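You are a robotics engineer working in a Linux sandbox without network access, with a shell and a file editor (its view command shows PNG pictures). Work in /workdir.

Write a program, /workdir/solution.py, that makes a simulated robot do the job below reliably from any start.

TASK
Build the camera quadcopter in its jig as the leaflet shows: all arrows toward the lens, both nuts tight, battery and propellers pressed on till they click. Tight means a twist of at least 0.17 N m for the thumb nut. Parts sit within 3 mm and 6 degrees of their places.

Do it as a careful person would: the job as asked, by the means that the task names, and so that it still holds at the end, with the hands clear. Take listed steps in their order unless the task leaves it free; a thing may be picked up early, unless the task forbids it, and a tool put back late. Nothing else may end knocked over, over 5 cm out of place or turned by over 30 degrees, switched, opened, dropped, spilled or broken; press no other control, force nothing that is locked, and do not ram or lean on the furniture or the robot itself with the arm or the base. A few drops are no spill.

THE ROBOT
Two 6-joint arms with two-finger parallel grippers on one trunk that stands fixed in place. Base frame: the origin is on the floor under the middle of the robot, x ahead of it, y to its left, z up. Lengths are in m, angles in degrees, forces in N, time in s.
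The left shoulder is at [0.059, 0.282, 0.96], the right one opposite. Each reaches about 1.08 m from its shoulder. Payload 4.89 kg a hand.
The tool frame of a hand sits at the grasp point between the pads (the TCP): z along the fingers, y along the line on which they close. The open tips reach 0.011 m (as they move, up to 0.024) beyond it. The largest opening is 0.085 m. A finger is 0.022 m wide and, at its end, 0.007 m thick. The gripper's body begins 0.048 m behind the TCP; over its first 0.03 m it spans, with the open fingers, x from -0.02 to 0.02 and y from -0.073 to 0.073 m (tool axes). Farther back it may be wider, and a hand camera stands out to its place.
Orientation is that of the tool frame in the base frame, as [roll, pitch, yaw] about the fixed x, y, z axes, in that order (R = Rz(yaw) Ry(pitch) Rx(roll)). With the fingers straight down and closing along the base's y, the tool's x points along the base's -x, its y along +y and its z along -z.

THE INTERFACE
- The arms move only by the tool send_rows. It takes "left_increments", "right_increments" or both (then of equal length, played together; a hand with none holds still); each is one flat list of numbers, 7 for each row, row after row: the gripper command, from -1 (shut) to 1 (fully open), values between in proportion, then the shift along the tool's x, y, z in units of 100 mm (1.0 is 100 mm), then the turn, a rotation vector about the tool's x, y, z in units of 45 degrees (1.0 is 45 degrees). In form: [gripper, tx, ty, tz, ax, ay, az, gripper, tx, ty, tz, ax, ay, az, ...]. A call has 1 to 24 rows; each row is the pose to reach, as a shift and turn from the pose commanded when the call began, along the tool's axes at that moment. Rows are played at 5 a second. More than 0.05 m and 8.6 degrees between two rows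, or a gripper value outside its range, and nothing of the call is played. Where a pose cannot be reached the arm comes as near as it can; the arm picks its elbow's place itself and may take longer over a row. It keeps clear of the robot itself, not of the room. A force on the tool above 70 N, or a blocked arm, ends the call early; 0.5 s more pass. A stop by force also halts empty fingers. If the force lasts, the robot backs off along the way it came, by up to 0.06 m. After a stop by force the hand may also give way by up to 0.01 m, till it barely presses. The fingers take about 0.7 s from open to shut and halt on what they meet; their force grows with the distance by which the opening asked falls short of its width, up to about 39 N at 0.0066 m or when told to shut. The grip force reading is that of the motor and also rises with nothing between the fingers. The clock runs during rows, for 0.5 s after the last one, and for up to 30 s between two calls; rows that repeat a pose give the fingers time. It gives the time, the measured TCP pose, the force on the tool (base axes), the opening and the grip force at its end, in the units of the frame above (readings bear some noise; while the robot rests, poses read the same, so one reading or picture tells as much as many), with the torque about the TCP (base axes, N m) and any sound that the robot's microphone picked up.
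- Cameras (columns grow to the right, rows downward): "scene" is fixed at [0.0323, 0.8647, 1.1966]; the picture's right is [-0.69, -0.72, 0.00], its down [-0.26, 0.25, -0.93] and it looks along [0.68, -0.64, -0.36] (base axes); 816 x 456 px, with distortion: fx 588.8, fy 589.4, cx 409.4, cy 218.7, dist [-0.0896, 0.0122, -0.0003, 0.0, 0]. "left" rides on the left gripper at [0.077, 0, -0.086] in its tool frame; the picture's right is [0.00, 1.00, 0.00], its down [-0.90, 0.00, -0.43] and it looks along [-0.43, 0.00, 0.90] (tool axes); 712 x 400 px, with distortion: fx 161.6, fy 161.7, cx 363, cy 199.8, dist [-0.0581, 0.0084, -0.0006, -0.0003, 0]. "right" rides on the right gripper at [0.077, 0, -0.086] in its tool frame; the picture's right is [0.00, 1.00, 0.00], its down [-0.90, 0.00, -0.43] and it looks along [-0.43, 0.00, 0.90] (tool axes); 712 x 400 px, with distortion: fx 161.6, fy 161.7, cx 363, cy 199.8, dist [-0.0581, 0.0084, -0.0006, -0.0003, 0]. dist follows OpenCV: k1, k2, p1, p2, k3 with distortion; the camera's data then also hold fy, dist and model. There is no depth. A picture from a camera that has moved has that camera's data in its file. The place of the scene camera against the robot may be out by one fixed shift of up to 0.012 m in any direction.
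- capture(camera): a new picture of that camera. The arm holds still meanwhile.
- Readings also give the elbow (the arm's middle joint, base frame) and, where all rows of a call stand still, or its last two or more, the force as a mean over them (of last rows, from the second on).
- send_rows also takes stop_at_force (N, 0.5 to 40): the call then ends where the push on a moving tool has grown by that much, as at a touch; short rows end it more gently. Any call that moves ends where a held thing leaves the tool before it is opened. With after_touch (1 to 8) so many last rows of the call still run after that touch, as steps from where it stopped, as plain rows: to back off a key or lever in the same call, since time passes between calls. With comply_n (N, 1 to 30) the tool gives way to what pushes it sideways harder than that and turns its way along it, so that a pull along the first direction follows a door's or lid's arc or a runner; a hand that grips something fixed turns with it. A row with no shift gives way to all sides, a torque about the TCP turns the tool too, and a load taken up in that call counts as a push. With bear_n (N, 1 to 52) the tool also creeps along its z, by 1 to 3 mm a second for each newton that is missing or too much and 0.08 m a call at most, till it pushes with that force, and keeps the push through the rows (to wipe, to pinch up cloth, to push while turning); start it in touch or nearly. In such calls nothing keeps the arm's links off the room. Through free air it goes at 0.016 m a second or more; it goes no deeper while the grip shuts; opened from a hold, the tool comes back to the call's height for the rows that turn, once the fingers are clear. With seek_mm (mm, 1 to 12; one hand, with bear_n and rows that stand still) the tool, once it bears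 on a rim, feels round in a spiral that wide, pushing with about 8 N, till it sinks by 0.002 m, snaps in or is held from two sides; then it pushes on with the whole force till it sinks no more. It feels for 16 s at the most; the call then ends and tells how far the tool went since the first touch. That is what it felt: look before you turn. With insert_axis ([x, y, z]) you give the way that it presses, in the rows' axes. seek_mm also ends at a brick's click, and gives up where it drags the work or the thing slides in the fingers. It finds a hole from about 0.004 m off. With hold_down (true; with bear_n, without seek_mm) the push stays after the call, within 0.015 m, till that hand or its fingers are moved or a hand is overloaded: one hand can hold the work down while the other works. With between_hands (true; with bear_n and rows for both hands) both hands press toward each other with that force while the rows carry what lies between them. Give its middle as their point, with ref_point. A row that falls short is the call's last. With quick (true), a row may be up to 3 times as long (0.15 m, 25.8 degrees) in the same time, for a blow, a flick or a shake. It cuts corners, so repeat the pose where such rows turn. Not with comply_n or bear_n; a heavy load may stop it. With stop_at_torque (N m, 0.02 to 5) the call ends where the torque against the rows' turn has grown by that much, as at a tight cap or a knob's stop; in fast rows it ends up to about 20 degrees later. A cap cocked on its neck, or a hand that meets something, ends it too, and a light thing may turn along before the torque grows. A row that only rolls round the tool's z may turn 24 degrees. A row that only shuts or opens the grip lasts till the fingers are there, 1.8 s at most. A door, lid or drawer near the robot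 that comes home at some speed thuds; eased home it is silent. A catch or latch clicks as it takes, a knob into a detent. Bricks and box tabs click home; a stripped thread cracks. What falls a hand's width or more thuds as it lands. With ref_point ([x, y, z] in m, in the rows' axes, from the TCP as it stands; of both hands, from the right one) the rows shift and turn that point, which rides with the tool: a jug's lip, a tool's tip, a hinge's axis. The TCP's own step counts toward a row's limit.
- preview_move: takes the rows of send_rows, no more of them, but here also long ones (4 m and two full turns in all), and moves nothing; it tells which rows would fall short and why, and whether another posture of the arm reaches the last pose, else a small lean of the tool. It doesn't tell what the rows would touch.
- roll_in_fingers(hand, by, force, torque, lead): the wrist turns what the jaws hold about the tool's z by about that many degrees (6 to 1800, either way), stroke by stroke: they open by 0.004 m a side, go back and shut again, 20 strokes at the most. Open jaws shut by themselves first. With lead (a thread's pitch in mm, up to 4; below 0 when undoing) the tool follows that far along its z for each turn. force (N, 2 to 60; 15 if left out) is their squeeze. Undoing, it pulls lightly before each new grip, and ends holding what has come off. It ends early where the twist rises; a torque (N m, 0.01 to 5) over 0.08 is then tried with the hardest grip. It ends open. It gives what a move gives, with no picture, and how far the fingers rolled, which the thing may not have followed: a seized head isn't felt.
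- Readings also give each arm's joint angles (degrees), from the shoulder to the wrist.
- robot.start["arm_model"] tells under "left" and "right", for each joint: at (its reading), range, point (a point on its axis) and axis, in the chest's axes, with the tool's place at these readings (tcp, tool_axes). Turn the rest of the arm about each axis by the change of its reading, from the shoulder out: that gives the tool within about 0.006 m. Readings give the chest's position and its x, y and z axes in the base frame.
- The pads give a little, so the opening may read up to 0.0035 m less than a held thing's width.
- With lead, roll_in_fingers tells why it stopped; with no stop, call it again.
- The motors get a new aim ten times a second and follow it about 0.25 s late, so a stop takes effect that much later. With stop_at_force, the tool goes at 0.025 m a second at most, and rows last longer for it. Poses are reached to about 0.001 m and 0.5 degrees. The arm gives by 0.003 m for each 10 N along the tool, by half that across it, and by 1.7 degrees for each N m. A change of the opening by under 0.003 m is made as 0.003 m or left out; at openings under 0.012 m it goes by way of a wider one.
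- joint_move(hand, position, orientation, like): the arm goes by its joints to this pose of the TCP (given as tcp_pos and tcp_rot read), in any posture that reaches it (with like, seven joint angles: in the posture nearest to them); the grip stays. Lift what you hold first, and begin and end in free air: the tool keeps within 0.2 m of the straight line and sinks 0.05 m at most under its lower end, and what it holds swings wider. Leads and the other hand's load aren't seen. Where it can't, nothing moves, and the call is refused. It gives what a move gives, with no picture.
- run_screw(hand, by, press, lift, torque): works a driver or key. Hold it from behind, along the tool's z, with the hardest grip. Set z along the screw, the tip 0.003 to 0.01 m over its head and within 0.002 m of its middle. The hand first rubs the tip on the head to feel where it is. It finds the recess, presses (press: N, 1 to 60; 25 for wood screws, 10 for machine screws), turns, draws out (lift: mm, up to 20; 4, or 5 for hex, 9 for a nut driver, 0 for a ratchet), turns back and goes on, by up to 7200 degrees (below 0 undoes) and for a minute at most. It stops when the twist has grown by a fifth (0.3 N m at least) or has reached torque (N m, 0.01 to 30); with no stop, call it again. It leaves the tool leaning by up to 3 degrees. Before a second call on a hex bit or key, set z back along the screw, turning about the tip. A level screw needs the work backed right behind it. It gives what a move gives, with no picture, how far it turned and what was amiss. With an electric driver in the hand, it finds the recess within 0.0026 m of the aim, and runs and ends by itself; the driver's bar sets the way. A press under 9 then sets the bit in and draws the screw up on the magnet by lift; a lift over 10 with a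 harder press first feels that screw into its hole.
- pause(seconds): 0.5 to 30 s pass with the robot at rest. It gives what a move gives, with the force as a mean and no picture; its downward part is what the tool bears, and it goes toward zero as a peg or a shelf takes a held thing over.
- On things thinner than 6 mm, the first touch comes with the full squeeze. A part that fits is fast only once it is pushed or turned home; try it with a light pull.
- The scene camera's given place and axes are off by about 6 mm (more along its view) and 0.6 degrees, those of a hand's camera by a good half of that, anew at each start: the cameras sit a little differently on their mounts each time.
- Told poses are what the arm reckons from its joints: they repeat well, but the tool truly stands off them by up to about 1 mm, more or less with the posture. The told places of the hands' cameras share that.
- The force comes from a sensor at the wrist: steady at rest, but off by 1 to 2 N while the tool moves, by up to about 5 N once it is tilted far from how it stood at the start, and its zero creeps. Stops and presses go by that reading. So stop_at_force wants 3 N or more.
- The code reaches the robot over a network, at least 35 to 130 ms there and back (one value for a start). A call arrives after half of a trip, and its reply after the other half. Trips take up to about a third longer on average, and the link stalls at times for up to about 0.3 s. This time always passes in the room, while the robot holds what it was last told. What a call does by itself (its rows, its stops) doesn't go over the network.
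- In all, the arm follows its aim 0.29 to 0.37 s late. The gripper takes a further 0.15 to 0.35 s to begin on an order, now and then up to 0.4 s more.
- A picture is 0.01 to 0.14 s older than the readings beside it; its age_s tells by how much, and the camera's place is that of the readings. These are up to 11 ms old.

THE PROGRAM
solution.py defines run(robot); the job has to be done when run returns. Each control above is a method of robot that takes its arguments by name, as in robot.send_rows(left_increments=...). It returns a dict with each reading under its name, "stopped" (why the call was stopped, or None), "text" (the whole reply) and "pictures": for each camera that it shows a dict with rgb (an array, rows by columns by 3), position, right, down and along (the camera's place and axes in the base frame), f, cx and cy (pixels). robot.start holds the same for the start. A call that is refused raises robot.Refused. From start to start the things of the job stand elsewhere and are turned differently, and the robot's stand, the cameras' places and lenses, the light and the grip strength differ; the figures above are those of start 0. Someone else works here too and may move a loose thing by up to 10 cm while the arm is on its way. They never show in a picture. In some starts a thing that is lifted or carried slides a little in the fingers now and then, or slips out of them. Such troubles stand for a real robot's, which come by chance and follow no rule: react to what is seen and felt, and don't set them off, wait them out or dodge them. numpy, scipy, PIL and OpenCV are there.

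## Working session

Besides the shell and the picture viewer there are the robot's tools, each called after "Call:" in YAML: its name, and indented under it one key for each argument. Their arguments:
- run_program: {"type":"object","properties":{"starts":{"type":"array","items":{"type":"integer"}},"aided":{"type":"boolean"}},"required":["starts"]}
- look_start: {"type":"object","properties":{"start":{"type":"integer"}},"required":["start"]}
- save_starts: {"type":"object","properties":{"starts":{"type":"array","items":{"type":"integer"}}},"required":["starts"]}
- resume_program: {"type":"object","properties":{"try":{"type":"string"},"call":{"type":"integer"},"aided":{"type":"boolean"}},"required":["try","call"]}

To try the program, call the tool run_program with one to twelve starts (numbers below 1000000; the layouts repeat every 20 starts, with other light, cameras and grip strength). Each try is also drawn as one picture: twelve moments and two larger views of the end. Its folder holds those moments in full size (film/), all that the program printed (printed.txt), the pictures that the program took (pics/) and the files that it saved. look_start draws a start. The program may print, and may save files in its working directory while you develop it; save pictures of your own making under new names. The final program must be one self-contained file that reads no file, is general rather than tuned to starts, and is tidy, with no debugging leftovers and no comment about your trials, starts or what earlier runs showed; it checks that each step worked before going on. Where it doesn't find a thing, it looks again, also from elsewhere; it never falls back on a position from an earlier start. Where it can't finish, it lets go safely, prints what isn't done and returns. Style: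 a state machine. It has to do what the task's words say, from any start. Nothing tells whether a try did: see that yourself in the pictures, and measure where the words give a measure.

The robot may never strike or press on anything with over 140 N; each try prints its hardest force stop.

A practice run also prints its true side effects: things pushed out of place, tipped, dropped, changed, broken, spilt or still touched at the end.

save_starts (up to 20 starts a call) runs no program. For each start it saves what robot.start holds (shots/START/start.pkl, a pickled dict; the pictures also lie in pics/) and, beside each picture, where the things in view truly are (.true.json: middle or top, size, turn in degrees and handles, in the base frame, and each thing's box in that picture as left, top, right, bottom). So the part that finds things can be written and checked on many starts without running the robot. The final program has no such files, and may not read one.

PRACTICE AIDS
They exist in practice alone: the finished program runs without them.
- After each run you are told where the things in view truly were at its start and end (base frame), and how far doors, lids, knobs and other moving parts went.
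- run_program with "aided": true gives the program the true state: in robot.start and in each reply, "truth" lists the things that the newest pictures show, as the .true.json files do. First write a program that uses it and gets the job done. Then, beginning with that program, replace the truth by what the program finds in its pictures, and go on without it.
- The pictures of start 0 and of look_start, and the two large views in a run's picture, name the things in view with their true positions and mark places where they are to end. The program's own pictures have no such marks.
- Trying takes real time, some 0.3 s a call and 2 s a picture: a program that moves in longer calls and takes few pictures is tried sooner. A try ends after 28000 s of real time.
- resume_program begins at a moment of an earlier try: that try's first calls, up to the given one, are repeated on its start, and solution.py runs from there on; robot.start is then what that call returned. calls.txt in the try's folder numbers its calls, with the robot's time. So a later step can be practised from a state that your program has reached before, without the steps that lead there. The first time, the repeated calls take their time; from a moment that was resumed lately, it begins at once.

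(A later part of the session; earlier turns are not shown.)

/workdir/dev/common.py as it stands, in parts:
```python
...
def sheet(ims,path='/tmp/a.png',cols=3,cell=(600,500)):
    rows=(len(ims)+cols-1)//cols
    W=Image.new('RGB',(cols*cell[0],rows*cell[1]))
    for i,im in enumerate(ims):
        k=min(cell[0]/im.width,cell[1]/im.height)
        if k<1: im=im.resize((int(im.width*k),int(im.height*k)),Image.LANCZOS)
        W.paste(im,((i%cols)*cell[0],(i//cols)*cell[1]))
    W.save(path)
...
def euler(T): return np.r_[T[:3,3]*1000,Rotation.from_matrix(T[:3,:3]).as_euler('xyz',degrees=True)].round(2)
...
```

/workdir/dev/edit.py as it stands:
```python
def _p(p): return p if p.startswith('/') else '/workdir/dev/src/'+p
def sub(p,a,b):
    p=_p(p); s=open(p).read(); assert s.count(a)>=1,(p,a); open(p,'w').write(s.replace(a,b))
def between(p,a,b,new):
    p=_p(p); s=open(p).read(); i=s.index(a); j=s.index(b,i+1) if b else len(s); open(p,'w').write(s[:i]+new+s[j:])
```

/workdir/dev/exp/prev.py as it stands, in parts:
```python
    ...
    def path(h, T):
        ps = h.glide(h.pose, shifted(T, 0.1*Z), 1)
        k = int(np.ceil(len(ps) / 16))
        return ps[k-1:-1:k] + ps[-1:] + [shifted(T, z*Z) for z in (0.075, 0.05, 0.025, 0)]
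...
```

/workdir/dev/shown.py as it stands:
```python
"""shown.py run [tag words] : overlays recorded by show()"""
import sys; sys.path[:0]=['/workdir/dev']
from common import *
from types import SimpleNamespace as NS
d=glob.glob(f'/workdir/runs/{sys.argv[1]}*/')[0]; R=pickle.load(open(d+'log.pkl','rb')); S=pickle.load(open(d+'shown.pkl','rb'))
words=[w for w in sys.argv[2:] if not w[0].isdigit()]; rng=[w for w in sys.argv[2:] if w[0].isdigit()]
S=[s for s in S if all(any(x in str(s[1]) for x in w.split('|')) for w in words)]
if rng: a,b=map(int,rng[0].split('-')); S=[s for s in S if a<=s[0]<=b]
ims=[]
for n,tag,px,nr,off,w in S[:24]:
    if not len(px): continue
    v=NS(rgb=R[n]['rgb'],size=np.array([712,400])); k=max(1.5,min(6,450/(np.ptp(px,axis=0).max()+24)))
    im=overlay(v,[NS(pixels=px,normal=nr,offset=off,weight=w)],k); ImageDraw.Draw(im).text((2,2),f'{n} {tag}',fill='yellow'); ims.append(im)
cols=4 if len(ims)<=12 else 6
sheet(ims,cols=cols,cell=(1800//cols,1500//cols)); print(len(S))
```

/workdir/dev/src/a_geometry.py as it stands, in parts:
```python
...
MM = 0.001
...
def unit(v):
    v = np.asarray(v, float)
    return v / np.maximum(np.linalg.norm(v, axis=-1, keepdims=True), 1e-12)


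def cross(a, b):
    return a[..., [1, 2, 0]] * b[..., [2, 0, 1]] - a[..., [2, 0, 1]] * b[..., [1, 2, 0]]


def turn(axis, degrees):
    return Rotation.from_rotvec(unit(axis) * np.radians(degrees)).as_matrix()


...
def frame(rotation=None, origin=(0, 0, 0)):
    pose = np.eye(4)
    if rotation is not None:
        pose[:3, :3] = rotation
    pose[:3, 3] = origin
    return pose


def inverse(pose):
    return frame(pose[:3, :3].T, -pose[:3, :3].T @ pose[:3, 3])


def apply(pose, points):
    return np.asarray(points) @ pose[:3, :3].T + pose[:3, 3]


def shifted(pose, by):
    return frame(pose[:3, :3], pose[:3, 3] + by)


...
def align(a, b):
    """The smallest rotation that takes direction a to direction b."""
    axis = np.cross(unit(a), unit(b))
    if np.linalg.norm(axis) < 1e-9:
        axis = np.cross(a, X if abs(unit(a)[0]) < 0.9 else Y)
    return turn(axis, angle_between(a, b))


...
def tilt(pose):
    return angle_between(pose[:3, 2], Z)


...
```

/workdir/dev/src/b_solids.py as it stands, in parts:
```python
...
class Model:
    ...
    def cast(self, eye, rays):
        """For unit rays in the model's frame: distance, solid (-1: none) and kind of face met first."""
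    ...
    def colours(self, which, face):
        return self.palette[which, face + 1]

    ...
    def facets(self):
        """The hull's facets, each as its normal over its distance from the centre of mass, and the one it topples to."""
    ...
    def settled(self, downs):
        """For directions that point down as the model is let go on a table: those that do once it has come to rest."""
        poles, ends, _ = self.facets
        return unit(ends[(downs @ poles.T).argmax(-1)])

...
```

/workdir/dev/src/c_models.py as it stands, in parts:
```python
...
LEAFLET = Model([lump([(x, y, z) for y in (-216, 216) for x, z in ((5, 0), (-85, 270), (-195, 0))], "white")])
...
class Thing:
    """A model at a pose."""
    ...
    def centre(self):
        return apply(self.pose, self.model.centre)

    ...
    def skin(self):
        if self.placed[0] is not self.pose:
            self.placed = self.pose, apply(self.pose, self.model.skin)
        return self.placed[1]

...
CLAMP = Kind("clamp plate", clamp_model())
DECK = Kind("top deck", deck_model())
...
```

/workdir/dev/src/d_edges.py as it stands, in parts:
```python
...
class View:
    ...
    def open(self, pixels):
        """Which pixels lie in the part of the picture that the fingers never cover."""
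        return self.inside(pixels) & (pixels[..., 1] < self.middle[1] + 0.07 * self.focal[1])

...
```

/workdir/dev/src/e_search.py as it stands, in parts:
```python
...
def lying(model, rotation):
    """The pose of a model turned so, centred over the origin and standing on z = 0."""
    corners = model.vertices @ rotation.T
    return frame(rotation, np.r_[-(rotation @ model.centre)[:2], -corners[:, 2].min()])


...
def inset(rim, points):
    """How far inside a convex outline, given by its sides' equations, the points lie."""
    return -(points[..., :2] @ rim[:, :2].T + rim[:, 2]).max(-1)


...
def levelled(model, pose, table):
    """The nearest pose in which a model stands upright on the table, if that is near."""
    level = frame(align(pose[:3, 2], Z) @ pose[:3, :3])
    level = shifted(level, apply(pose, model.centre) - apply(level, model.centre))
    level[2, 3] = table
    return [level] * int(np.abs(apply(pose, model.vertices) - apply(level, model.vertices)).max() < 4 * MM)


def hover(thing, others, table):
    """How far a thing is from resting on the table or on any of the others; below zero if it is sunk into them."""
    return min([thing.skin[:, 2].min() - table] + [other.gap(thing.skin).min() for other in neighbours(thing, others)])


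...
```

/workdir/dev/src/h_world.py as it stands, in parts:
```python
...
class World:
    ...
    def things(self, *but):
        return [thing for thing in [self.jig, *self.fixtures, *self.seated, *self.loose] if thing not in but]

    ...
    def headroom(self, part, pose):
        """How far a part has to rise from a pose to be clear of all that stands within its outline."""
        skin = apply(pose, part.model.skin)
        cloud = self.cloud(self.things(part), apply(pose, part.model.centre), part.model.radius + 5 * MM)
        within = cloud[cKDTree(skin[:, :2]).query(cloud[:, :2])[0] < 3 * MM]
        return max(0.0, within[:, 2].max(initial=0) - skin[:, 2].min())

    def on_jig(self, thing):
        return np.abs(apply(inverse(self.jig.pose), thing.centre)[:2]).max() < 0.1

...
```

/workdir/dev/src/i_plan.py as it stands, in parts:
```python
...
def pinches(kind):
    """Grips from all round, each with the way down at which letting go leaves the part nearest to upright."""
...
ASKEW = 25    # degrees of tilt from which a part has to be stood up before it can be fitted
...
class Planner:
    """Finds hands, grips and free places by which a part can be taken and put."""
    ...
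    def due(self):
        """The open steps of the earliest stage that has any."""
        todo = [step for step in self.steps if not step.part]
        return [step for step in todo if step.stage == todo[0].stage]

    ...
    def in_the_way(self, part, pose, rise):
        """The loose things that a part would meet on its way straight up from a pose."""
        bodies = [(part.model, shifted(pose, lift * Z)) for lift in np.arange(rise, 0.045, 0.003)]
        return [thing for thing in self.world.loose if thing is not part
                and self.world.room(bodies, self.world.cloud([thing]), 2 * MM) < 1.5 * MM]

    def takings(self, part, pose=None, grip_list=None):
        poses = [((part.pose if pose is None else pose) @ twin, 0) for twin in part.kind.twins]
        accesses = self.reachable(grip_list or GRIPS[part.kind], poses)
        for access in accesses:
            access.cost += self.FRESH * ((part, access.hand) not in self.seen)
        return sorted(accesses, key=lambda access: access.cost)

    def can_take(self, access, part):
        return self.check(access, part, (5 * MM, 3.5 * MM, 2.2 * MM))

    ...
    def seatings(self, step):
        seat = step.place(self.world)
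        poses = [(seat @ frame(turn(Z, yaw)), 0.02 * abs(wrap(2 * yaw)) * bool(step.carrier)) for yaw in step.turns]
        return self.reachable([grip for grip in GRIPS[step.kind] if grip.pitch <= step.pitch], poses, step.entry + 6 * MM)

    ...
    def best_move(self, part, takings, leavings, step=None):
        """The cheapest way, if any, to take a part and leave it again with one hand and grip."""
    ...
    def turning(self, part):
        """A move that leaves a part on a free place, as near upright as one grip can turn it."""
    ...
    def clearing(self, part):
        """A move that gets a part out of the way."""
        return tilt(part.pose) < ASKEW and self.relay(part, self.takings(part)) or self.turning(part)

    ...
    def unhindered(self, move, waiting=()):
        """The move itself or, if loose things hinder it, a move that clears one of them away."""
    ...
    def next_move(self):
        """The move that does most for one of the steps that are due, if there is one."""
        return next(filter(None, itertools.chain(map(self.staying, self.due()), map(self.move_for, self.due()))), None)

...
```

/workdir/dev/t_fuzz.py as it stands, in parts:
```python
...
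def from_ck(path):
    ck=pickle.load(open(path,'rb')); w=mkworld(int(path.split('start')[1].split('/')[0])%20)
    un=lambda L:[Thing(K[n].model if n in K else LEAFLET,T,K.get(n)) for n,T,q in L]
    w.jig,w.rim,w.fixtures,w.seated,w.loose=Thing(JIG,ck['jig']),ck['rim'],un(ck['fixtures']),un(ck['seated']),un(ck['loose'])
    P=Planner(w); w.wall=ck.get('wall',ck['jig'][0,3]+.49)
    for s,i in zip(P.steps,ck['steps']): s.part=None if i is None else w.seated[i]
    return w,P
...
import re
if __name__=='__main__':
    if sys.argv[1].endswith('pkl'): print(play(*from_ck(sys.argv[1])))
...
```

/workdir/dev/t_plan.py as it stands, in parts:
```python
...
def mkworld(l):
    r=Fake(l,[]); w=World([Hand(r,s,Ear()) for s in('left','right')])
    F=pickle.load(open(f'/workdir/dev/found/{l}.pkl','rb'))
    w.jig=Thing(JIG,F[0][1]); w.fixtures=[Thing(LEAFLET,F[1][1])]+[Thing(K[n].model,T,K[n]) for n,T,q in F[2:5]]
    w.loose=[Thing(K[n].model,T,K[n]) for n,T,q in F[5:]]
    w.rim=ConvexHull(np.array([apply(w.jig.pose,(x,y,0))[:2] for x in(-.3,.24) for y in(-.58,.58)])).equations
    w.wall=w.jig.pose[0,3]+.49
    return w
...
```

```bash
cd /workdir; sed -i "s|def _p(p): return p if p.startswith('/') else '/workdir/dev/src/'+p|def _p(p): return p if p.startswith('/') else '/workdir/dev/src/'+p+('' if p.endswith('.py') else '.py')|" dev/edit.py; python /tmp/e.py; cat > /tmp/a.py <<'E'
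import sys; sys.path[:0]=['/workdir/dev']
from t_fuzz import *
w,P=from_ck('runs/041_start226/ck219.pkl')
part=[t for t in w.loose if t.kind is CLAMP][0]
print(euler(part.pose))
t=time.time()
T=P.takings(part,grip_list=pinches(CLAMP)); print(len(pinches(CLAMP)),len(T))
ok=[a for a in T if P.can_take(a,part)]; print(len(ok),time.time()-t)
ok.sort(key=lambda a:a.cost+a.grip.cost)
for a in ok[:12]: print(a.hand.side,round(a.cost,1),round(a.grip.cost,1),a.grip.tool[:3,3]/MM,a.grip.tool[:3,2],a.grip.down,[b.kind.name for b in a.blockers])
m=P.turning(part); print(m and (m.cost,[b.kind.name for b in m.taking.blockers],[b.kind.name for b in P.in_the_way(part,part.pose,4*MM)]))
print('unhindered',P.unhindered(m))
deck=[t for t in w.loose if t.kind is DECK][0]
m=P.clearing(deck); print(m and (m.cost,[b.kind.name for b in m.taking.blockers],[b.kind.name for b in P.in_the_way(deck,deck.pose,4*MM)]))
m=P.best_move(part,P.takings(part),P.seatings(P.due()[0]),P.due()[0]); print(m and (m.cost,m.taking.grip.pitch,m.taking.grip.tool[:3,3]/MM,[b.kind.name for b in m.taking.blockers]))
E
python /tmp/a.py; python dev/shown.py 041_start226 examine clamp
```

```text
[ 766.08 -297.18  753.3   -27.91   -0.09 -175.44]
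2444 656
6 14.598661422729492
right 14.3 7.5 [-34.044 -43.556   1.5  ] [0.259 0.966 0.   ] [-0.     0.906 -0.423] ['top deck']
right 14.7 7.5 [-34.044 -43.556   1.5  ] [ 0.259  0.966 -0.   ] [ 0.     0.906 -0.423] ['top deck']
right 14.4 8.1 [-39.839 -42.003   1.5  ] [0.259 0.966 0.   ] [-0.     0.906 -0.423] ['top deck']
right 14.7 8.1 [-39.839 -42.003   1.5  ] [ 0.259  0.966 -0.   ] [ 0.     0.906 -0.423] ['top deck']
right 14.4 8.9 [-43.22  -41.097   1.5  ] [0.259 0.966 0.   ] [-0.     0.906 -0.423] ['top deck']
right 14.8 8.9 [-43.22  -41.097   1.5  ] [ 0.259  0.966 -0.   ] [ 0.     0.906 -0.423] ['top deck']
(np.float64(24.322336301033385), ['top deck'], [])
unhindered None
(np.float64(12.12222771769275), ['clamp plate'], ['clamp plate'])
(np.float64(6.973766243678119), 0, array([66.   ,  0.   , 28.372]), [])
5
```

View /tmp/a.png

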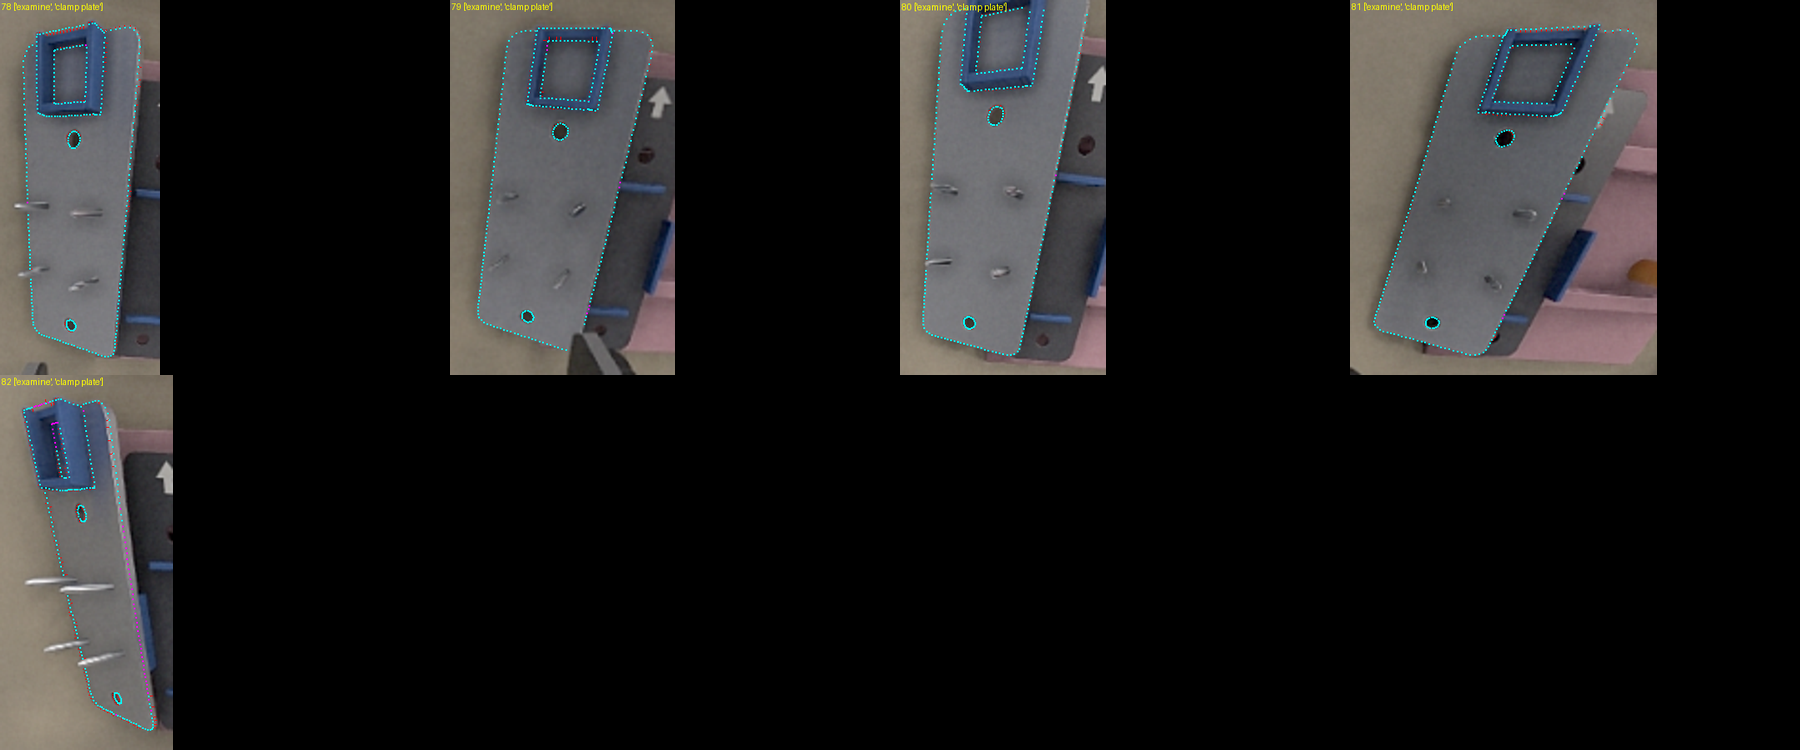

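```bash
cd /workdir; grep -n ASKEW dev/src/*.py | cut -c1-200; sed -n 1,58p dev/src/b_solids.py; cat dev/src/a_geometry.py | sed -n 14,85p; sed -n 118,166p dev/src/c_models.py; pip list 2>/dev/null | head -30
```

```text
dev/src/i_plan.py:136:ASKEW = 25    # degrees of tilt from which a part has to be stood up before it can be fitted
dev/src/i_plan.py:325:        return tilt(part.pose) < ASKEW and self.relay(part, self.takings(part)) or self.turning(part)
dev/src/i_plan.py:366:            move = (stray.kind is not step.kind or tilt(stray.pose) > ASKEW) and self.unhindered(self.clearing(stray))
dev/src/i_plan.py:370:        takings = {part: self.takings(part) for part in parts if tilt(part.pose) < ASKEW}
dev/src/j_look.py:131:                thing.doubtful = not undisturbed or tilt(thing.pose) > ASKEW
dev/src/k_job.py:183:        part.doubtful = high or max(tilt(part.pose), 10 * tilt(leaving.pose)) > ASKEW
from a_geometry import *  # DEV


# ---------------------------------------------------------------- solids that models are made of

class Solid:
    """A convex piece of a model, with the edges that a picture can show of it."""

    def __init__(self, vertices, colour, side_colour=None, axis=Z, bevel=0.0):
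        self.vertices, self.colour, self.axis, self.bevel = vertices, colour, axis, bevel
        self.side_colour = side_colour or colour
        planes = ConvexHull(vertices).equations
        self.planes = planes[np.unique(np.round(planes * [1e3, 1e3, 1e3, 1e6]), axis=0, return_index=True)[1]]
        self.face_kind = np.rint(self.planes[:, :3] @ axis).astype(int)
        self.low, self.high = vertices.min(0), vertices.max(0)
        self.centre = (self.low + self.high) / 2
        self.radius = np.linalg.norm(vertices - self.centre, axis=1).max()
        self.rims = np.zeros((0, 12))
        self.wall = None
        self.is_mark, self.is_pin = False, colour == "metal" and np.median(self.high - self.low) < 8 * MM

    def moved(self, pose):
        rotation = pose[:3, :3]
        solid = Solid(apply(pose, self.vertices), self.colour, self.side_colour, rotation @ self.axis, self.bevel)
        solid.rims = (self.rims.reshape(-1, 3) @ rotation.T).reshape(-1, 12) + np.r_[pose[:3, 3], np.zeros(9)]
        solid.wall, solid.is_mark = self.wall and (*self.wall[:3], pose @ self.wall[3]), self.is_mark
        return solid

    def hit(self, eye, rays):
        """Distance along each unit ray to this solid (inf where it misses), and the face met."""
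        slope = rays @ self.planes[:, :3].T
        height = self.planes[:, :3] @ eye + self.planes[:, 3]
        slope[np.abs(slope) < 1e-12] = 1e-12
        crossing = -height / slope
        entry = np.where(slope < 0, crossing, -np.inf)
        face = entry.argmax(1)
        near = entry[np.arange(len(rays)), face]
        far = np.where(slope > 0, crossing, np.inf).min(1)
        return np.where((near < far) & (near > 0), near, np.inf), self.face_kind[face]

    def gap(self, points):
        """A lower bound of each point's distance from this solid, below zero inside it."""
        return (points @ self.planes[:, :3].T + self.planes[:, 3]).max(1)

    def edges(self, eye):
        """Rows of point, tangent and the two faces' normals: the rims and the wall's outline."""
        if self.wall is None:
            return self.rims
        outline, low, high, place = self.wall
        spot = apply(inverse(place), eye)[:2]
        ahead, spokes = outline.mean(0) - spot, outline - spot
        bearing = np.arctan2(ahead[0] * spokes[:, 1] - ahead[1] * spokes[:, 0], spokes @ ahead)
        if np.ptp(bearing) > np.pi * 0.9:
            return self.rims
        count = max(1, int((high - low) / (1.2 * MM)))
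        levels = low + (np.arange(count) + 0.5) / count * (high - low)
        points = np.array([[*outline[i], z] for i in (bearing.argmin(), bearing.argmax()) for z in levels])
        rows = np.zeros((len(points), 12))

# ---------------------------------------------------------------- geometry

def unit(v):
    v = np.asarray(v, float)
    return v / np.maximum(np.linalg.norm(v, axis=-1, keepdims=True), 1e-12)


def cross(a, b):
    return a[..., [1, 2, 0]] * b[..., [2, 0, 1]] - a[..., [2, 0, 1]] * b[..., [1, 2, 0]]


def turn(axis, degrees):
    return Rotation.from_rotvec(unit(axis) * np.radians(degrees)).as_matrix()


def rotvec(rotation):
    return Rotation.from_matrix(rotation).as_rotvec()


def frame(rotation=None, origin=(0, 0, 0)):
    pose = np.eye(4)
    if rotation is not None:
        pose[:3, :3] = rotation
    pose[:3, 3] = origin
    return pose


def inverse(pose):
    return frame(pose[:3, :3].T, -pose[:3, :3].T @ pose[:3, 3])


def apply(pose, points):
    return np.asarray(points) @ pose[:3, :3].T + pose[:3, 3]


def shifted(pose, by):
    return frame(pose[:3, :3], pose[:3, 3] + by)


def nudged(pose, step):
    """The pose after a shift (step[:3]) and a turn about its own origin (step[3:])."""
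    return frame(Rotation.from_rotvec(step[3:]).as_matrix() @ pose[:3, :3], pose[:3, 3] + step[:3])


def difference(pose, start):
    """The step that nudges start into pose."""
    return np.r_[pose[:3, 3] - start[:3, 3], rotvec(pose[:3, :3] @ start[:3, :3].T)]


def angle_between(a, b):
    return float(np.degrees(np.arccos(np.clip(unit(a) @ unit(b), -1, 1))))


def align(a, b):
    """The smallest rotation that takes direction a to direction b."""
    axis = np.cross(unit(a), unit(b))
    if np.linalg.norm(axis) < 1e-9:
        axis = np.cross(a, X if abs(unit(a)[0]) < 0.9 else Y)
    return turn(axis, angle_between(a, b))


def heading(pose):
    return float(np.degrees(np.arctan2(pose[1, 0], pose[0, 0])))


def tilt(pose):
    return angle_between(pose[:3, 2], Z)


def wrap(degrees):
    return (degrees + 180) % 360 - 180


class Kind:
    """One sort of thing: how many there are, and which turns leave it, or only its outline, as it was."""

    def __init__(self, name, model, count=1, period=360, square=False, reversible=False):
        self.name, self.model, self.count, self.period = name, model, count, period
        self.spins = range(0, 360, period or 20)
        self.lookalikes = [frame(turn(Z, yaw)) for yaw in range(0, 360, 90 if square else 360)]
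        self.ends = [np.eye(4)] + [frame(turn(X, 180), 2 * model.centre)] * reversible
        self.twins = [end @ frame(turn(Z, yaw)) for end in self.ends for yaw in self.spins]


class Thing:
    """A model at a pose."""

    def __init__(self, model, pose, kind=None):
        self.model, self.pose, self.kind = model, pose, kind
        self.quality, self.doubtful, self.placed = 1.0, False, (None, None)

    @property
    def centre(self):
        return apply(self.pose, self.model.centre)

    @property
    def skin(self):
        if self.placed[0] is not self.pose:
            self.placed = self.pose, apply(self.pose, self.model.skin)
        return self.placed[1]

    def gap(self, points):
        return self.model.gap(apply(inverse(self.pose), points))


REST = Kind("plate rest", tray_model(74, 74, 4, rails("pink", "")), period=90)
TRAYS = [Kind("propeller board", tray_model(114, 33.7, 8, [pin(x, 0, 2.5, 8, 15) for x in (-84, -28, 28, 84)]), period=180), REST,
         Kind("hardware board", tray_model(44.7, 44.7, 8, [pin(28 * i, 28 * j, 2.5, 8, 15) for i, j in CORNERS]), period=90)]
ARM = Kind("motor arm", arm_model(), 4)
CLAMP = Kind("clamp plate", clamp_model())
DECK = Kind("top deck", deck_model())
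BATTERY = Kind("battery", battery_model(), period=180)
SPEED = Kind("speed controller", board_model("red"), square=True)
FLIGHT = Kind("flight controller", board_model("purple"), square=True)
GREEN = Kind("green propeller", propeller_model("green", 1), 2, 180)
ORANGE = Kind("orange propeller", propeller_model("orange", -1), 2, 180)
NUT = Kind("thumb nut", nut_model(), 2, 0)
SLEEVE = Kind("spacer sleeve", sleeve_model(), 2, 0, reversible=True)
LENS = Kind("flight camera", camera_model(), square=True)
PARTS = [ARM, CLAMP, DECK, BATTERY, SPEED, FLIGHT, GREEN, ORANGE, NUT, SLEEVE, LENS]
```

```bash
cd /workdir; cat > /tmp/e.py <<'E'
import sys; sys.path[:0]=['/workdir/dev']
from edit import *
sub('i_plan','''ASKEW = 25    # degrees of tilt from which a part has to be stood up before it can be fitted
''','''ASKEW = 25    # degrees of tilt from which a part may be mistaken, or may topple
STEEP = 55    # degrees of tilt from which a part has to be stood up before it can be fitted
''')
sub('i_plan','return tilt(part.pose) < ASKEW and self.relay','return tilt(part.pose) < STEEP and self.relay')
sub('i_plan','for part in parts if tilt(part.pose) < ASKEW}','for part in parts if tilt(part.pose) < STEEP}')
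E
python /tmp/e.py; sed -n 1,117p dev/src/c_models.py
cat > dev/settle.py <<'E'
"""crude rigid-body drop among static things (velocity-level, polyhedral friction)"""
from t_fuzz import *
from scipy.optimize import nnls
def contacts(model,pose,pts,reach):
    """points (base) against the model's solids: gap, point, outward normal (base)"""
    L=apply(inverse(pose),pts); out=[]
    for s in model.bulk:
        rows=np.flatnonzero(((L>s.low-reach)&(L<s.high+reach)).all(1))
        if not len(rows): continue
        H=L[rows]@s.planes[:,:3].T+s.planes[:,3]; k=H.argmax(1); g=H[np.arange(len(rows)),k]; m=g<reach
        if m.any(): out.append(np.c_[g[m],pts[rows[m]],s.planes[k[m],:3]@pose[:3,:3].T])
    return out
def thin(C,n=14):
    if len(C)<=n: return C
    keep=[C[:,0].argmin()]; F=np.c_[C[:,1:4],C[:,4:]*.01]; d=np.linalg.norm(F-F[keep[0]],axis=1)
    for _ in range(n-1):
        i=(d-3*(C[:,0]-C[:,0].min())).argmax(); keep.append(i); d=np.minimum(d,np.linalg.norm(F-F[i],axis=1))
    return C[np.unique(keep)]
def settle(w,part,pose,v=np.zeros(6),mu=.5):
    m=part.model; com=m.facets[2]; r=m.skin-com; I=np.eye(3)*(r**2).sum(1).mean()-r.T@r/len(r); I*=.7
    others=[o for o in w.things(part)]; dt=.003; still=0; v=v.copy()
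    for it in range(500):
        c=apply(pose,com); R=pose[:3,:3]; v[2]-=9.81*dt; v*=.985
        speed=np.linalg.norm(v[:3])+np.linalg.norm(v[3:])*m.radius
        if speed*dt>1.5*MM: v*=1.5*MM/(speed*dt)
        reach=2*MM; S=apply(pose,m.skin); V=apply(pose,m.vertices); V=V[V[:,2]<w.table+reach]
        C=[thin(np.c_[V[:,2]-w.table,V,np.tile(Z,(len(V),1))],8)]
        for o in others:
            if np.linalg.norm(o.centre-apply(pose,m.centre))>o.model.radius+m.radius+reach: continue
            a=contacts(o.model,o.pose,S,reach); P=o.skin[np.linalg.norm(o.skin-apply(pose,m.centre),axis=1)<m.radius+reach]
            b=[x*[1,1,1,1,-1,-1,-1] for x in contacts(m,pose,P,reach)] if len(P) else []
            if a+b: C.append(thin(np.vstack(a+b)))
        C=np.vstack(C)
        if len(C):
            n=C[:,4:]; t1=unit(cross(n,np.array([.3,.5,.81])+0*n)); t2=cross(n,t1)
            D=np.vstack([n+mu*s*t for t in (t1,t2) for s in (1,-1)]); p=np.tile(C[:,1:4]-c,(4,1)); g=np.tile(np.maximum(C[:,0],-.05*MM),4)/dt
            J=np.c_[D,cross(p,D)]; W=np.eye(6); W[3:,3:]=np.linalg.cholesky(R@np.linalg.inv(I)@R.T)
            G=J@W; h=-(g+J@v)   # min |x|^2, Gx>=h  (LDP)
            if h.max()>0:
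                u,_=nnls(np.vstack([G.T,h]),np.r_[np.zeros(6),1.],maxiter=2000); res=np.vstack([G.T,h])@u-np.r_[np.zeros(6),1.]
                v=v+W@(-res[:6]/res[6]) if abs(res[6])>1e-6 else 0*v
        dR=Rotation.from_rotvec(v[3:]*dt).as_matrix(); pose=frame(dR@R,c+v[:3]*dt-dR@R@com)
        still=still+1 if np.linalg.norm(v[:3])+np.linalg.norm(v[3:])*m.radius<.012 else 0
        if still>12: return pose
    return pose
def real_drop(w,part,a,b,rng):
    """drop from the way between centre a and centre b"""
    for _ in range(30):
        s=rng.random(); c=a+(b-a)*s+rng.normal(size=3)*.008
        lean=rng.choice([5,20,60],p=[.45,.35,.2])
        R=turn(unit(rng.normal(size=3)*[1,1,0]),rng.normal()*lean)@turn(Z,rng.uniform(0,360))
        T=shifted(lying(part.model,R),np.r_[c[:2],w.table]); T=shifted(T,(max(w.headroom(part,T),0)+4*MM)*Z)
        if T[2,3]>w.table+.12: continue
        v=np.r_[unit((b-a)*[1,1,0])*rng.uniform(0,.2),-.3,rng.normal(size=3)*.12/part.model.radius]
        T=settle(w,part,T,v); t=Thing(part.model,T,part.kind)
        if inset(w.rim,t.centre)>.01 and -1.2*MM<hover(t,w.things(part),w.table)<1.5*MM:
            T=shifted(T,-hover(t,w.things(part),w.table)*Z*.8)
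            if levelled(part.model,T,w.table) and tilt(T)<2: T=levelled(part.model,T,w.table)[0]
            part.pose=min((T@e for e in part.kind.ends),key=tilt); return True
def save(w,P,path):
    import os; os.makedirs(os.path.dirname(path),exist_ok=True)
    pack=lambda L:[(t.kind.name if t.kind else 'leaflet',t.pose,t.quality) for t in L]
    pickle.dump(dict(jig=w.jig.pose,rim=w.rim,fixtures=pack(w.fixtures),seated=pack(w.seated),loose=pack(w.loose),steps=[w.seated.index(s.part) if s.part else None for s in P.steps]),open(path,'wb'))
if __name__=='__main__':
    # make drop cases: settle.py layout... -> /tmp/dr/start<layout>/<n>_<k>.pkl
    for l in map(int,sys.argv[1:]):
        w=mkworld(l); P=Planner(w); rng=np.random.default_rng(l); t0=time.time(); txt=''
        while P.due():
            m=P.next_move()
            if not m: print('stuck',l); break
            old=m.part.pose; a=m.part.centre
            if m.step:
                for k in range(2):
                    if real_drop(w,m.part,a,apply(m.leaving.pose,m.part.model.centre),rng):
                        save(w,P,f'/tmp/dr/start{l}/{len(w.seated):02d}_{k}.pkl'); txt+=f' {m.part.kind.name[:3]}{tilt(m.part.pose):.0f}'+'J'*int(w.on_jig(m.part))
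                    m.part.pose=old
            m.part.pose=m.leaving.pose
            if m.step: w.loose.remove(m.part); w.seated.append(m.part); m.step.part=m.part; continue
            R=m.leaving.pose[:3,:3]; R=align(R@m.part.model.settled(-R[2]),-Z)@R
            m.part.pose=shifted(lying(m.part.model,R),np.r_[m.part.centre[:2],w.table])
            m.part.pose=min((m.part.pose@e for e in m.part.kind.ends),key=tilt)
        print(l,f'{time.time()-t0:.0f}s',txt,flush=True)
E
cd dev; export OMP_NUM_THREADS=1 OPENBLAS_NUM_THREADS=1; (timeout 500 python settle.py 0 > /tmp/s0.txt 2>&1 &) ; timeout 500 python settle.py 1; sleep 5; cat /tmp/s0.txt
```

```text
from c_hand_shape import *  # DEV


# ---------------------------------------------------------------- the kit (mm; +x toward the lens, +z up)

CORNERS = [(1, 1), (-1, 1), (-1, -1), (1, -1)]
STUD, MOTOR = 44, 110


def pin(x, y, radius, low, high):
    return prism(circle(x, y, radius)[::6], low, high, "metal", edges="")


def jig_model():
    solids = [prism(oblong(-100, 100, -100, 100, 12.4), 0, 6, "grey", step=6),
              prism(oblong(-60, 84, -32.5, 32.5), 6, 14, "grey", edges=""),
              prism(oblong(-56, 80, -28.3, 28.3, 5), 14, 18, "dark", edges="t", step=3),
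              *arrow(58.2, 65.6, 74, 2.55, 7.1, 18)]
    for side in (-1, 1):
        solids += [prism(oblong(x0, x1, 28.5 * side, 32.5 * side), 14, 21, "grey", edges="")
                   for x0, x1 in ((51, 79), (-60, -48))]
        solids += [prism(oblong(12 + 68.3 * side, 12 + 72.3 * side, -21, 21), 14, 21, "grey", edges=""),
                   pin(STUD * side, 0, 3, 18, 72)]
    for i, j in CORNERS:
        solids.append(prism(circle(77.78 * i, 77.78 * j, 14), 6, 18, "white", step=2))
        solids += [pin(r * i * 0.7071, r * j * 0.7071, 2.3, 18, 27.5) for r in (20, 36)]
    return Model(solids)


def arm_model():
    return Model([prism(oblong(13.3, 100, -7.9, 7.9, 1.5), 0, 10.3, "dark", bevel=0.4),
                  prism(circle(MOTOR, 0, 15.5), 0, 10.3, "dark", bevel=0.4),
                  prism(circle(MOTOR, 0, 14.7), 10.3, 27.5, "dark", edges="tw"),
                  prism(oblong(52.4, 59.6, -8.45, 8.45), 9.7, 11.1, "white", edges="t", step=1),
                  mark(circle(20, 0, 2.55), 10.3, "hole"), mark(circle(36, 0, 2.55), 10.3, "hole"),
                  pin(MOTOR, 0, 13, 27.5, 29), pin(MOTOR, 0, 5, 29, 31), pin(MOTOR, 0, 2.5, 31, 44)])


def clamp_model():
    walls = [oblong(53, 79.1, 10.7, 13.3), oblong(53, 79.1, -13.3, -10.7),
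             oblong(53, 55.6, -13.3, 13.3), oblong(76.5, 79.1, -13.3, 13.3)]
    return Model([prism(oblong(-56, 80, -28.1, 28.1, 6.5), 0, 3, "grey", "metal", edges="t", step=2),
                  *[mark(circle(STUD * side, 0, 3.15), 3, "hole") for side in (-1, 1)],
                  *[prism(wall, 3, 11.2, "blue", bevel=0.5) for wall in walls],
                  *[pin(15.25 * i, 15.25 * j, 1.65, 3, 24) for i, j in CORNERS]])


def board_model(colour):
    return Model([prism(oblong(-20.1, 20.1, -20.1, 20.1, 3.5), 0, 9.3, colour, bevel=0.3),
                  *[mark(circle(15.25 * i, 15.25 * j, 1.85), 9.3, "hole") for i, j in CORNERS],
                  *arrow(-3.9, 3.7, 12.7, 2.8, 7.7, 9.3)])


def camera_model():
    lens = frame(turn(Y, 90), (0, 0, 13.7 * MM))
    return Model([prism(oblong(-9.75, 9.75, -9.8, 9.8, 1.2), 0, 22, "dark", bevel=1, step=1),
                  mark([(-2.9, -7), (2.7, -5.6), (2.7, 4.4), (0.5, 6.7), (-2.9, 6.7)], 22, "white"),
                  prism(circle(0, 0, 5), 9.75, 13.8, "dark", place=lens, edges="w"),
                  prism(circle(0, 0, 6.5), 13.8, 20.1, "dark", place=lens, bevel=0.5, step=1),
                  mark(circle(0, 0, 6.2), 20.1, "grey", place=lens), mark(circle(0, 0, 3.9), 20.14, "dark", place=lens)])


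def sleeve_model():
    return Model([prism(circle(0, 0, 6.35), 0, 26.3, "yellow", bevel=0.3, step=1),
                  mark(circle(0, 0, 3.15), 26.3, "hole"), mark(circle(0, 0, 3.15), 0, "hole", facing=-1)])


def nut_model():
    return Model([prism(circle(0, 0, 12), 4, 14, "red", bevel=0.3, step=1), prism(circle(0, 0, 7), 0, 4, "red", edges="bw", step=1),
                  mark(circle(0, 0, 3.1), 14, "hole"), mark(circle(0, 0, 3.1), 0, "hole", facing=-1)])


def deck_model():
    solids = [prism(oblong(-56, 73.6, -18.2, 18.2, 6), 0, 3.2, "dark", step=2, bevel=0.3),
              *arrow(59.1, 64.4, 71.1, 2.1, 6, 3.2)]
    for side in (-1, 1):
        solids += [mark(circle(STUD * side, 0, 3.2), 3.2, "hole"),
                   prism(oblong(-17.6, 17.6, 15.2 * side, 18.3 * side), 3.2, 11.2, "blue", bevel=0.7),
                   prism(oblong(29.5 * side, 32.6 * side, -10.8, 10.8), 3.2, 7, "blue", bevel=0.7)]
    return Model(solids)


def battery_model():
    lettering = [mark(oblong(-22, 22, 12, 18), 14.6, "dark", edges=False, place=frame(turn(Z, yaw) @ turn(X, 90))) for yaw in (0, 180)]
    return Model([prism(oblong(-24.5, 24.5, -14.6, 14.6), 0, 22.7, "yellow", bevel=1), *lettering,
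                  *[prism(oblong(24.5 * side, 28.2 * side, -14.6, 14.6), 0, 22.7, "dark", bevel=1) for side in (-1, 1)]])


def propeller_model(colour, hand):
    # Along a blade: the radius, then how far aside and how high its leading and its trailing edge lie.
    stations = [(6.5, 3.3, 6.7, -2.6, 3.3), (12, 4.9, 7.1, -3.9, 3.2), (18, 7.2, 7.6, -5.8, 2.8), (25, 8.2, 7.6, -6.9, 2.5),
                (33, 7.6, 7.2, -6.5, 3), (41, 6.2, 6.4, -5.4, 3.7), (47, 4.4, 5.9, -4.1, 4.3), (51.3, 1, 5, -1, 5)]
    solids = [prism(circle(0, 0, 7), 0, 13, colour, step=1),
              mark(circle(0, 0, 2.55), 13, "hole"), mark(circle(0, 0, 2.55), 0, "hole", facing=-1)]
    for side in (-1, 1):
        chords = np.array([[(r * side, y1 * side * hand, z1), (r * side, y2 * side * hand, z2)]
                           for r, y1, z1, y2, z2 in stations])
        for inner, outer in itertools.pairwise(chords):
            piece = lump([point + lift * Z for point in (*inner, *outer) for lift in (-0.3, 0.3)], colour)
            piece.rims = np.array([np.r_[(a + (b - a) * share) * MM, unit(b - a), np.zeros(6)]
                                   for a, b in zip(inner, outer) for share in (1 / 6, 1 / 2, 5 / 6)])
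            solids.append(piece)
    return Model(solids)


def rails(colour, edges):
    return [prism(oblong(x - 4.7, x + 4.7, -70, 70), 4, 13, colour, edges=edges) for x in (-40, 30)]


def tray_model(length, width, height, fittings):
    return Model([prism(oblong(-length, length, -width, width), 0, height, "pink", step=5, bevel=0.5), *fittings])


RAILS = Model(rails("white", "t"))
JIG = jig_model()
LEAFLET = Model([lump([(x, y, z) for y in (-216, 216) for x, z in ((5, 0), (-115, 272), (-175, 272), (-200, 0))], "white")])
UNSEEN = Model([lump([(x, y, z) for y in (-300, 300) for x, z in ((-140, 0), (-210, 272), (-440, 272), (-440, 0))], "white")])
Traceback (most recent call last):
  File "/workdir/dev/settle.py", line 74, in <module>
    if real_drop(w,m.part,a,apply(m.leaving.pose,m.part.model.centre),rng):
       ~~~~~~~~~^^^^^^^^^^^^^^^^^^^^^^^^^^^^^^^^^^^^^^^^^^^^^^^^^^^^^^^^^^
  File "/workdir/dev/settle.py", line 55, in real_drop
    T=settle(w,part,T,v); t=Thing(part.model,T,part.kind)
  File "/workdir/dev/settle.py", line 42, in settle
    dR=Rotation.from_rotvec(v[3:]*dt).as_matrix(); pose=frame(dR@R,c+v[:3]*dt-dR@R@com)
       ~~~~~~~~~~~~~~~~~~~~^^^^^^^^^^
  File "scipy/spatial/transform/_rotation.pyx", line 1280, in scipy.spatial.transform._rotation.Rotation.from_rotvec
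ValueError: Expected `rot_vec` to have shape (3,) or (N, 3), got (4,)Traceback (most recent call last):
  File "/workdir/dev/settle.py", line 74, in <module>
    if real_drop(w,m.part,a,apply(m.leaving.pose,m.part.model.centre),rng):
       ~~~~~~~~~^^^^^^^^^^^^^^^^^^^^^^^^^^^^^^^^^^^^^^^^^^^^^^^^^^^^^^^^^^
  File "/workdir/dev/settle.py", line 55, in real_drop
    T=settle(w,part,T,v); t=Thing(part.model,T,part.kind)
  File "/workdir/dev/settle.py", line 42, in settle
    dR=Rotation.from_rotvec(v[3:]*dt).as_matrix(); pose=frame(dR@R,c+v[:3]*dt-dR@R@com)
       ~~~~~~~~~~~~~~~~~~~~^^^^^^^^^^
  File "scipy/spatial/transform/_rotation.pyx", line 1280, in scipy.spatial.transform._rotation.Rotation.from_rotvec
ValueError: Expected `rot_vec` to have shape (3,) or (N, 3), got (4,)
```

```bash
cd /workdir/dev; sed -i 's/v=np.r_\[unit((b-a)\*\[1,1,0\])\*rng.uniform(0,.2),-.3,/v=np.r_[unit((b-a)[:2])*rng.uniform(0,.2),-.3,/' settle.py; export OMP_NUM_THREADS=1 OPENBLAS_NUM_THREADS=1; (timeout 500 python settle.py 0 > /tmp/s0.txt 2>&1 &) ; timeout 500 python settle.py 1; sleep 5; cat /tmp/s0.txt
```

```text
1 21s  mot16 mot40 mot2 mot9 mot16J mot0J mot0 mot0 cla50J cla48J spe9 spe5 fli0 fli90 fli17 fli0 spa0 spa0 spa0 spa0 top33J top0 thu0 thu90 thu0 thu0 bat0 bat0 ora0 ora8 gre0 gre0 ora0 ora10 gre0 gre139
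```

```bash
cd /workdir/dev; cat > t_drop.py <<'E'
"""t_drop.py files... : plan from dropped states till the stage is done"""
from settle import *
def stage(w,P):
    txt='';eff=0;worst=0; st=P.due()[0].stage
    while P.due() and P.due()[0].stage==st:
        eff+=1; t1=time.time(); m=P.next_move(); worst=max(worst,time.time()-t1)
        if not m or eff>12: return True,worst,txt+(' LOOP' if m else ' NONE')
        t0=tilt(m.part.pose); name=m.part.kind.name[:3]; m.part.pose=m.leaving.pose
        if m.step: w.loose.remove(m.part); w.seated.append(m.part); m.step.part=m.part; eff=0; txt+=f' {name}{t0:.0f}' if t0>3 else ''; continue
        R=m.leaving.pose[:3,:3]; R=align(R@m.part.model.settled(-R[2]),-Z)@R
        m.part.pose=shifted(lying(m.part.model,R),np.r_[m.part.centre[:2],w.table])
        m.part.pose=min((m.part.pose@e for e in m.part.kind.ends),key=tilt)
        txt+=f' [{name}{t0:.0f}>{tilt(m.part.pose):.0f}]'
    return False,worst,txt
if __name__=='__main__':
    for f in sys.argv[1:]:
        w,P=from_ck(f); P.FRESH=0; kind=P.due()[0].kind.name[:3]; t=time.time()
        bad,worst,txt=stage(w,P); print('BAD' if bad else 'ok',f,kind,f'{time.time()-t:.0f}s/{worst:.0f}',txt,flush=True)
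E
export OMP_NUM_THREADS=1 OPENBLAS_NUM_THREADS=1; (python settle.py 2 3 4 5 6 7 8 9 10 > /tmp/s0.txt 2>&1 &) ; python settle.py 11 12 13 14 15 16 17 18 19 > /tmp/s1.txt 2>&1; sleep 20; cat /tmp/s0.txt /tmp/s1.txt | cut -c1-260 | head -8; ls /tmp/dr/*/*.pkl | wc -l
nohup python t_drop.py /tmp/dr/start*/*_0.pkl > /tmp/d0.txt 2>&1 &
nohup python t_drop.py /tmp/dr/start*/*_1.pkl > /tmp/d1.txt 2>&1 &
```

```text
2 32s  mot0 mot93 mot3 mot92J mot40J mot5 mot0 mot27J cla15J cla13 spe71J spe5 fli53J fli161 fli0 fli0 spa0 spa0 spa0 spa0 top29J top5 thu44J thu180 thu0 thu0 bat0 bat28 ora26 ora38 gre26J gre11 ora0 ora0 gre100 gre12
3 23s  mot0 mot95 mot92 mot45J mot0 mot17 mot0 mot0 cla6 cla33J spe16 spe0 fli0 fli0 fli130J fli0 spa90 spa0J spa90J spa0 top24 top20J thu0J thu5 thu0 thu0 bat10 bat90J ora105 ora108J gre142J gre46J ora0 ora137J gre0 gre0
4 24s  mot96J mot81J mot61J mot8J mot0J mot0 mot0 mot0 cla58 cla1J spe76J spe21 fli54J fli0 fli0J fli13 spa0 spa0 spa0 spa90J top0 top0 thu0 thu0 thu89 thu50 bat180J bat141J ora5 ora0 gre135J gre22 ora0J ora179 gre0 gre0
5 24s  mot141J mot69J mot53J mot25 mot5 mot31 mot93J mot20J cla108 cla33J spe21J spe18J fli0J fli90J fli40 fli12 spa76 spa0 spa0J spa90 top27 top30J thu46J thu90J thu0 thu0 bat180J bat0 ora22J ora50J gre0 gre8 ora0 ora16 gre142J gre11
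6 29s  mot11 mot0 mot2J mot110J mot23J mot30J mot0 mot21J cla20J cla6 spe0 spe88J fli164 fli0J fli0 fli180 spa90 spa0J spa90J spa0J top17 top21J thu0 thu119J thu6 thu90J bat0 bat15 ora94 ora39J gre0 gre16 ora0 ora133 gre125 gre29
7 28s  mot12 mot0 mot27J mot11J mot8 mot33 mot12 mot0 cla37J cla10 spe0 spe23 fli107 fli0 fli17 fli16 spa90J spa0 spa0 spa0 top29J top18J thu90J thu169J thu151 thu0J bat25 bat90 ora0 ora0 gre13 gre47 ora90J ora94 gre160J gre0
8 19s  mot0 mot0 mot76 mot10 mot14 mot0J mot0 mot38J cla8 cla50J spe8 spe41J fli100J fli0 fli24 fli38J spa90 spa0 spa0 spa0 top0 top28J thu0J thu0 thu0 thu22 bat90J bat90 ora28 ora0 gre41 gre1 ora94 ora0 gre9 gre34
9 19s  mot7J mot0J mot9J mot26J mot0 mot0 mot76J mot14 cla17 cla18 spe0 spe0 fli0 fli94 fli0 fli0 spa90J spa90J spa0 spa90J top5 top10 thu180 thu0 thu0 thu180J bat15 bat9 ora60J ora40 gre10 gre20J ora26 ora12 gre0 gre0
720
```

```bash
sleep 560; cat /tmp/d0.txt /tmp/d1.txt | wc -l; grep -h -v "^ok" /tmp/d0.txt /tmp/d1.txt | cut -c1-200
```

```text
107
BAD /tmp/dr/start10/05_0.pkl spe 76s/76  NONE
BAD /tmp/dr/start10/14_0.pkl ora 45s/16  ora14 gre18 NONE
BAD /tmp/dr/start0/08_1.pkl spa 447s/303  NONE
BAD /tmp/dr/start0/15_1.pkl gre 29s/16  NONE
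```

```bash
cd /workdir/dev; cat > t_why.py <<'E'
"""t_why.py files : 3D-ish picture and reasons for stuck states"""
from t_drop import *
def render(w,centre,marks,az,el=45,span=.2,size=440):
    R=turn(Z,az)@turn(Y,el); fwd=R[:,0]; im=Image.new('RGB',(size,size),(200,180,140))
    u,v=np.meshgrid(np.linspace(1,-1,size//2),np.linspace(1,-1,size//2)); eye=centre-fwd*.7
    rays=unit(fwd*.7+span*.6*(u.reshape(-1,1)*R[:,1]+v.reshape(-1,1)*R[:,2])); D=(eye[2]-w.table)/-rays[:,2]; C=np.tile([200.,180,140],(len(rays),1))
    RGB=dict(grey=(150,150,160),dark=(60,60,60),white=(240,240,240),metal=(200,200,210),pink=(230,140,170),hole=(0,0,0),red=(200,30,30),purple=(110,40,170),blue=(40,80,180),yellow=(220,180,30),green=(40,170,60),orange=(240,120,30))
    for t in w.things():
        if t.model is LEAFLET and (t.centre-centre)@fwd<0: continue
        d,which,face=t.model.cast(apply(inverse(t.pose),eye),rays@t.pose[:3,:3]); m=d<D; D[m]=d[m]
        C[m]=np.array([RGB[c] for c in t.model.colours(which,face)[m]]).reshape(-1,3)*(1-.25*(face[m]==0))[:,None]
    D=D.reshape(u.shape); e=np.hypot(*np.gradient(D))>.004
    return Image.fromarray((C.reshape(*u.shape,3)*(1-.5*e[...,None])).astype('u1')).resize((size,size),Image.BILINEAR)
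if __name__=='__main__':
    ims=[]
    for f in sys.argv[1:]:
        f=f if f.endswith('pkl') else f'/tmp/dr/start{f}.pkl'
        w,P=from_ck(f); w0=mkworld(int(f.split('start')[1].split('/')[0])%20); kinds={s.kind for s in P.due()}
        parts=[t for t in w.loose if t.kind in kinds]
        part=max(parts,key=lambda t:min(np.abs(t.pose-o.pose).max() for o in w0.loose))
        print(f,part.kind.name,(part.centre/MM).round(),'jig',(w.jig.pose[:3,3]/MM).round(),round(tilt(part.pose)))
        for az in (0,):
            im=render(w,part.centre,[part],az+20); ImageDraw.Draw(im).text((2,2),f[8:]+' '+part.kind.name,fill='blue'); ims.append(im)
    sheet(ims,cols=4,cell=(440,440))
E
grep -h -v "^ok" /tmp/d0.txt /tmp/d1.txt | cut -c1-200; python t_why.py $(grep -h "^BAD" /tmp/d0.txt /tmp/d1.txt | cut -d' ' -f2)
```

```text
BAD /tmp/dr/start10/05_0.pkl spe 76s/76  NONE
BAD /tmp/dr/start10/14_0.pkl ora 45s/16  ora14 gre18 NONE
BAD /tmp/dr/start0/08_1.pkl spa 447s/303  NONE
BAD /tmp/dr/start0/15_1.pkl gre 29s/16  NONE
/tmp/dr/start10/05_0.pkl speed controller [669.  45. 761.] jig [680. 101. 740.] 35
/tmp/dr/start10/14_0.pkl orange propeller [572.  17. 748.] jig [680. 101. 740.] 85
/tmp/dr/start0/08_1.pkl spacer sleeve [801.  99. 753.] jig [779. 150. 740.] 90
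/tmp/dr/start0/15_1.pkl green propeller [882.  78. 753.] jig [779. 150. 740.] 87
```

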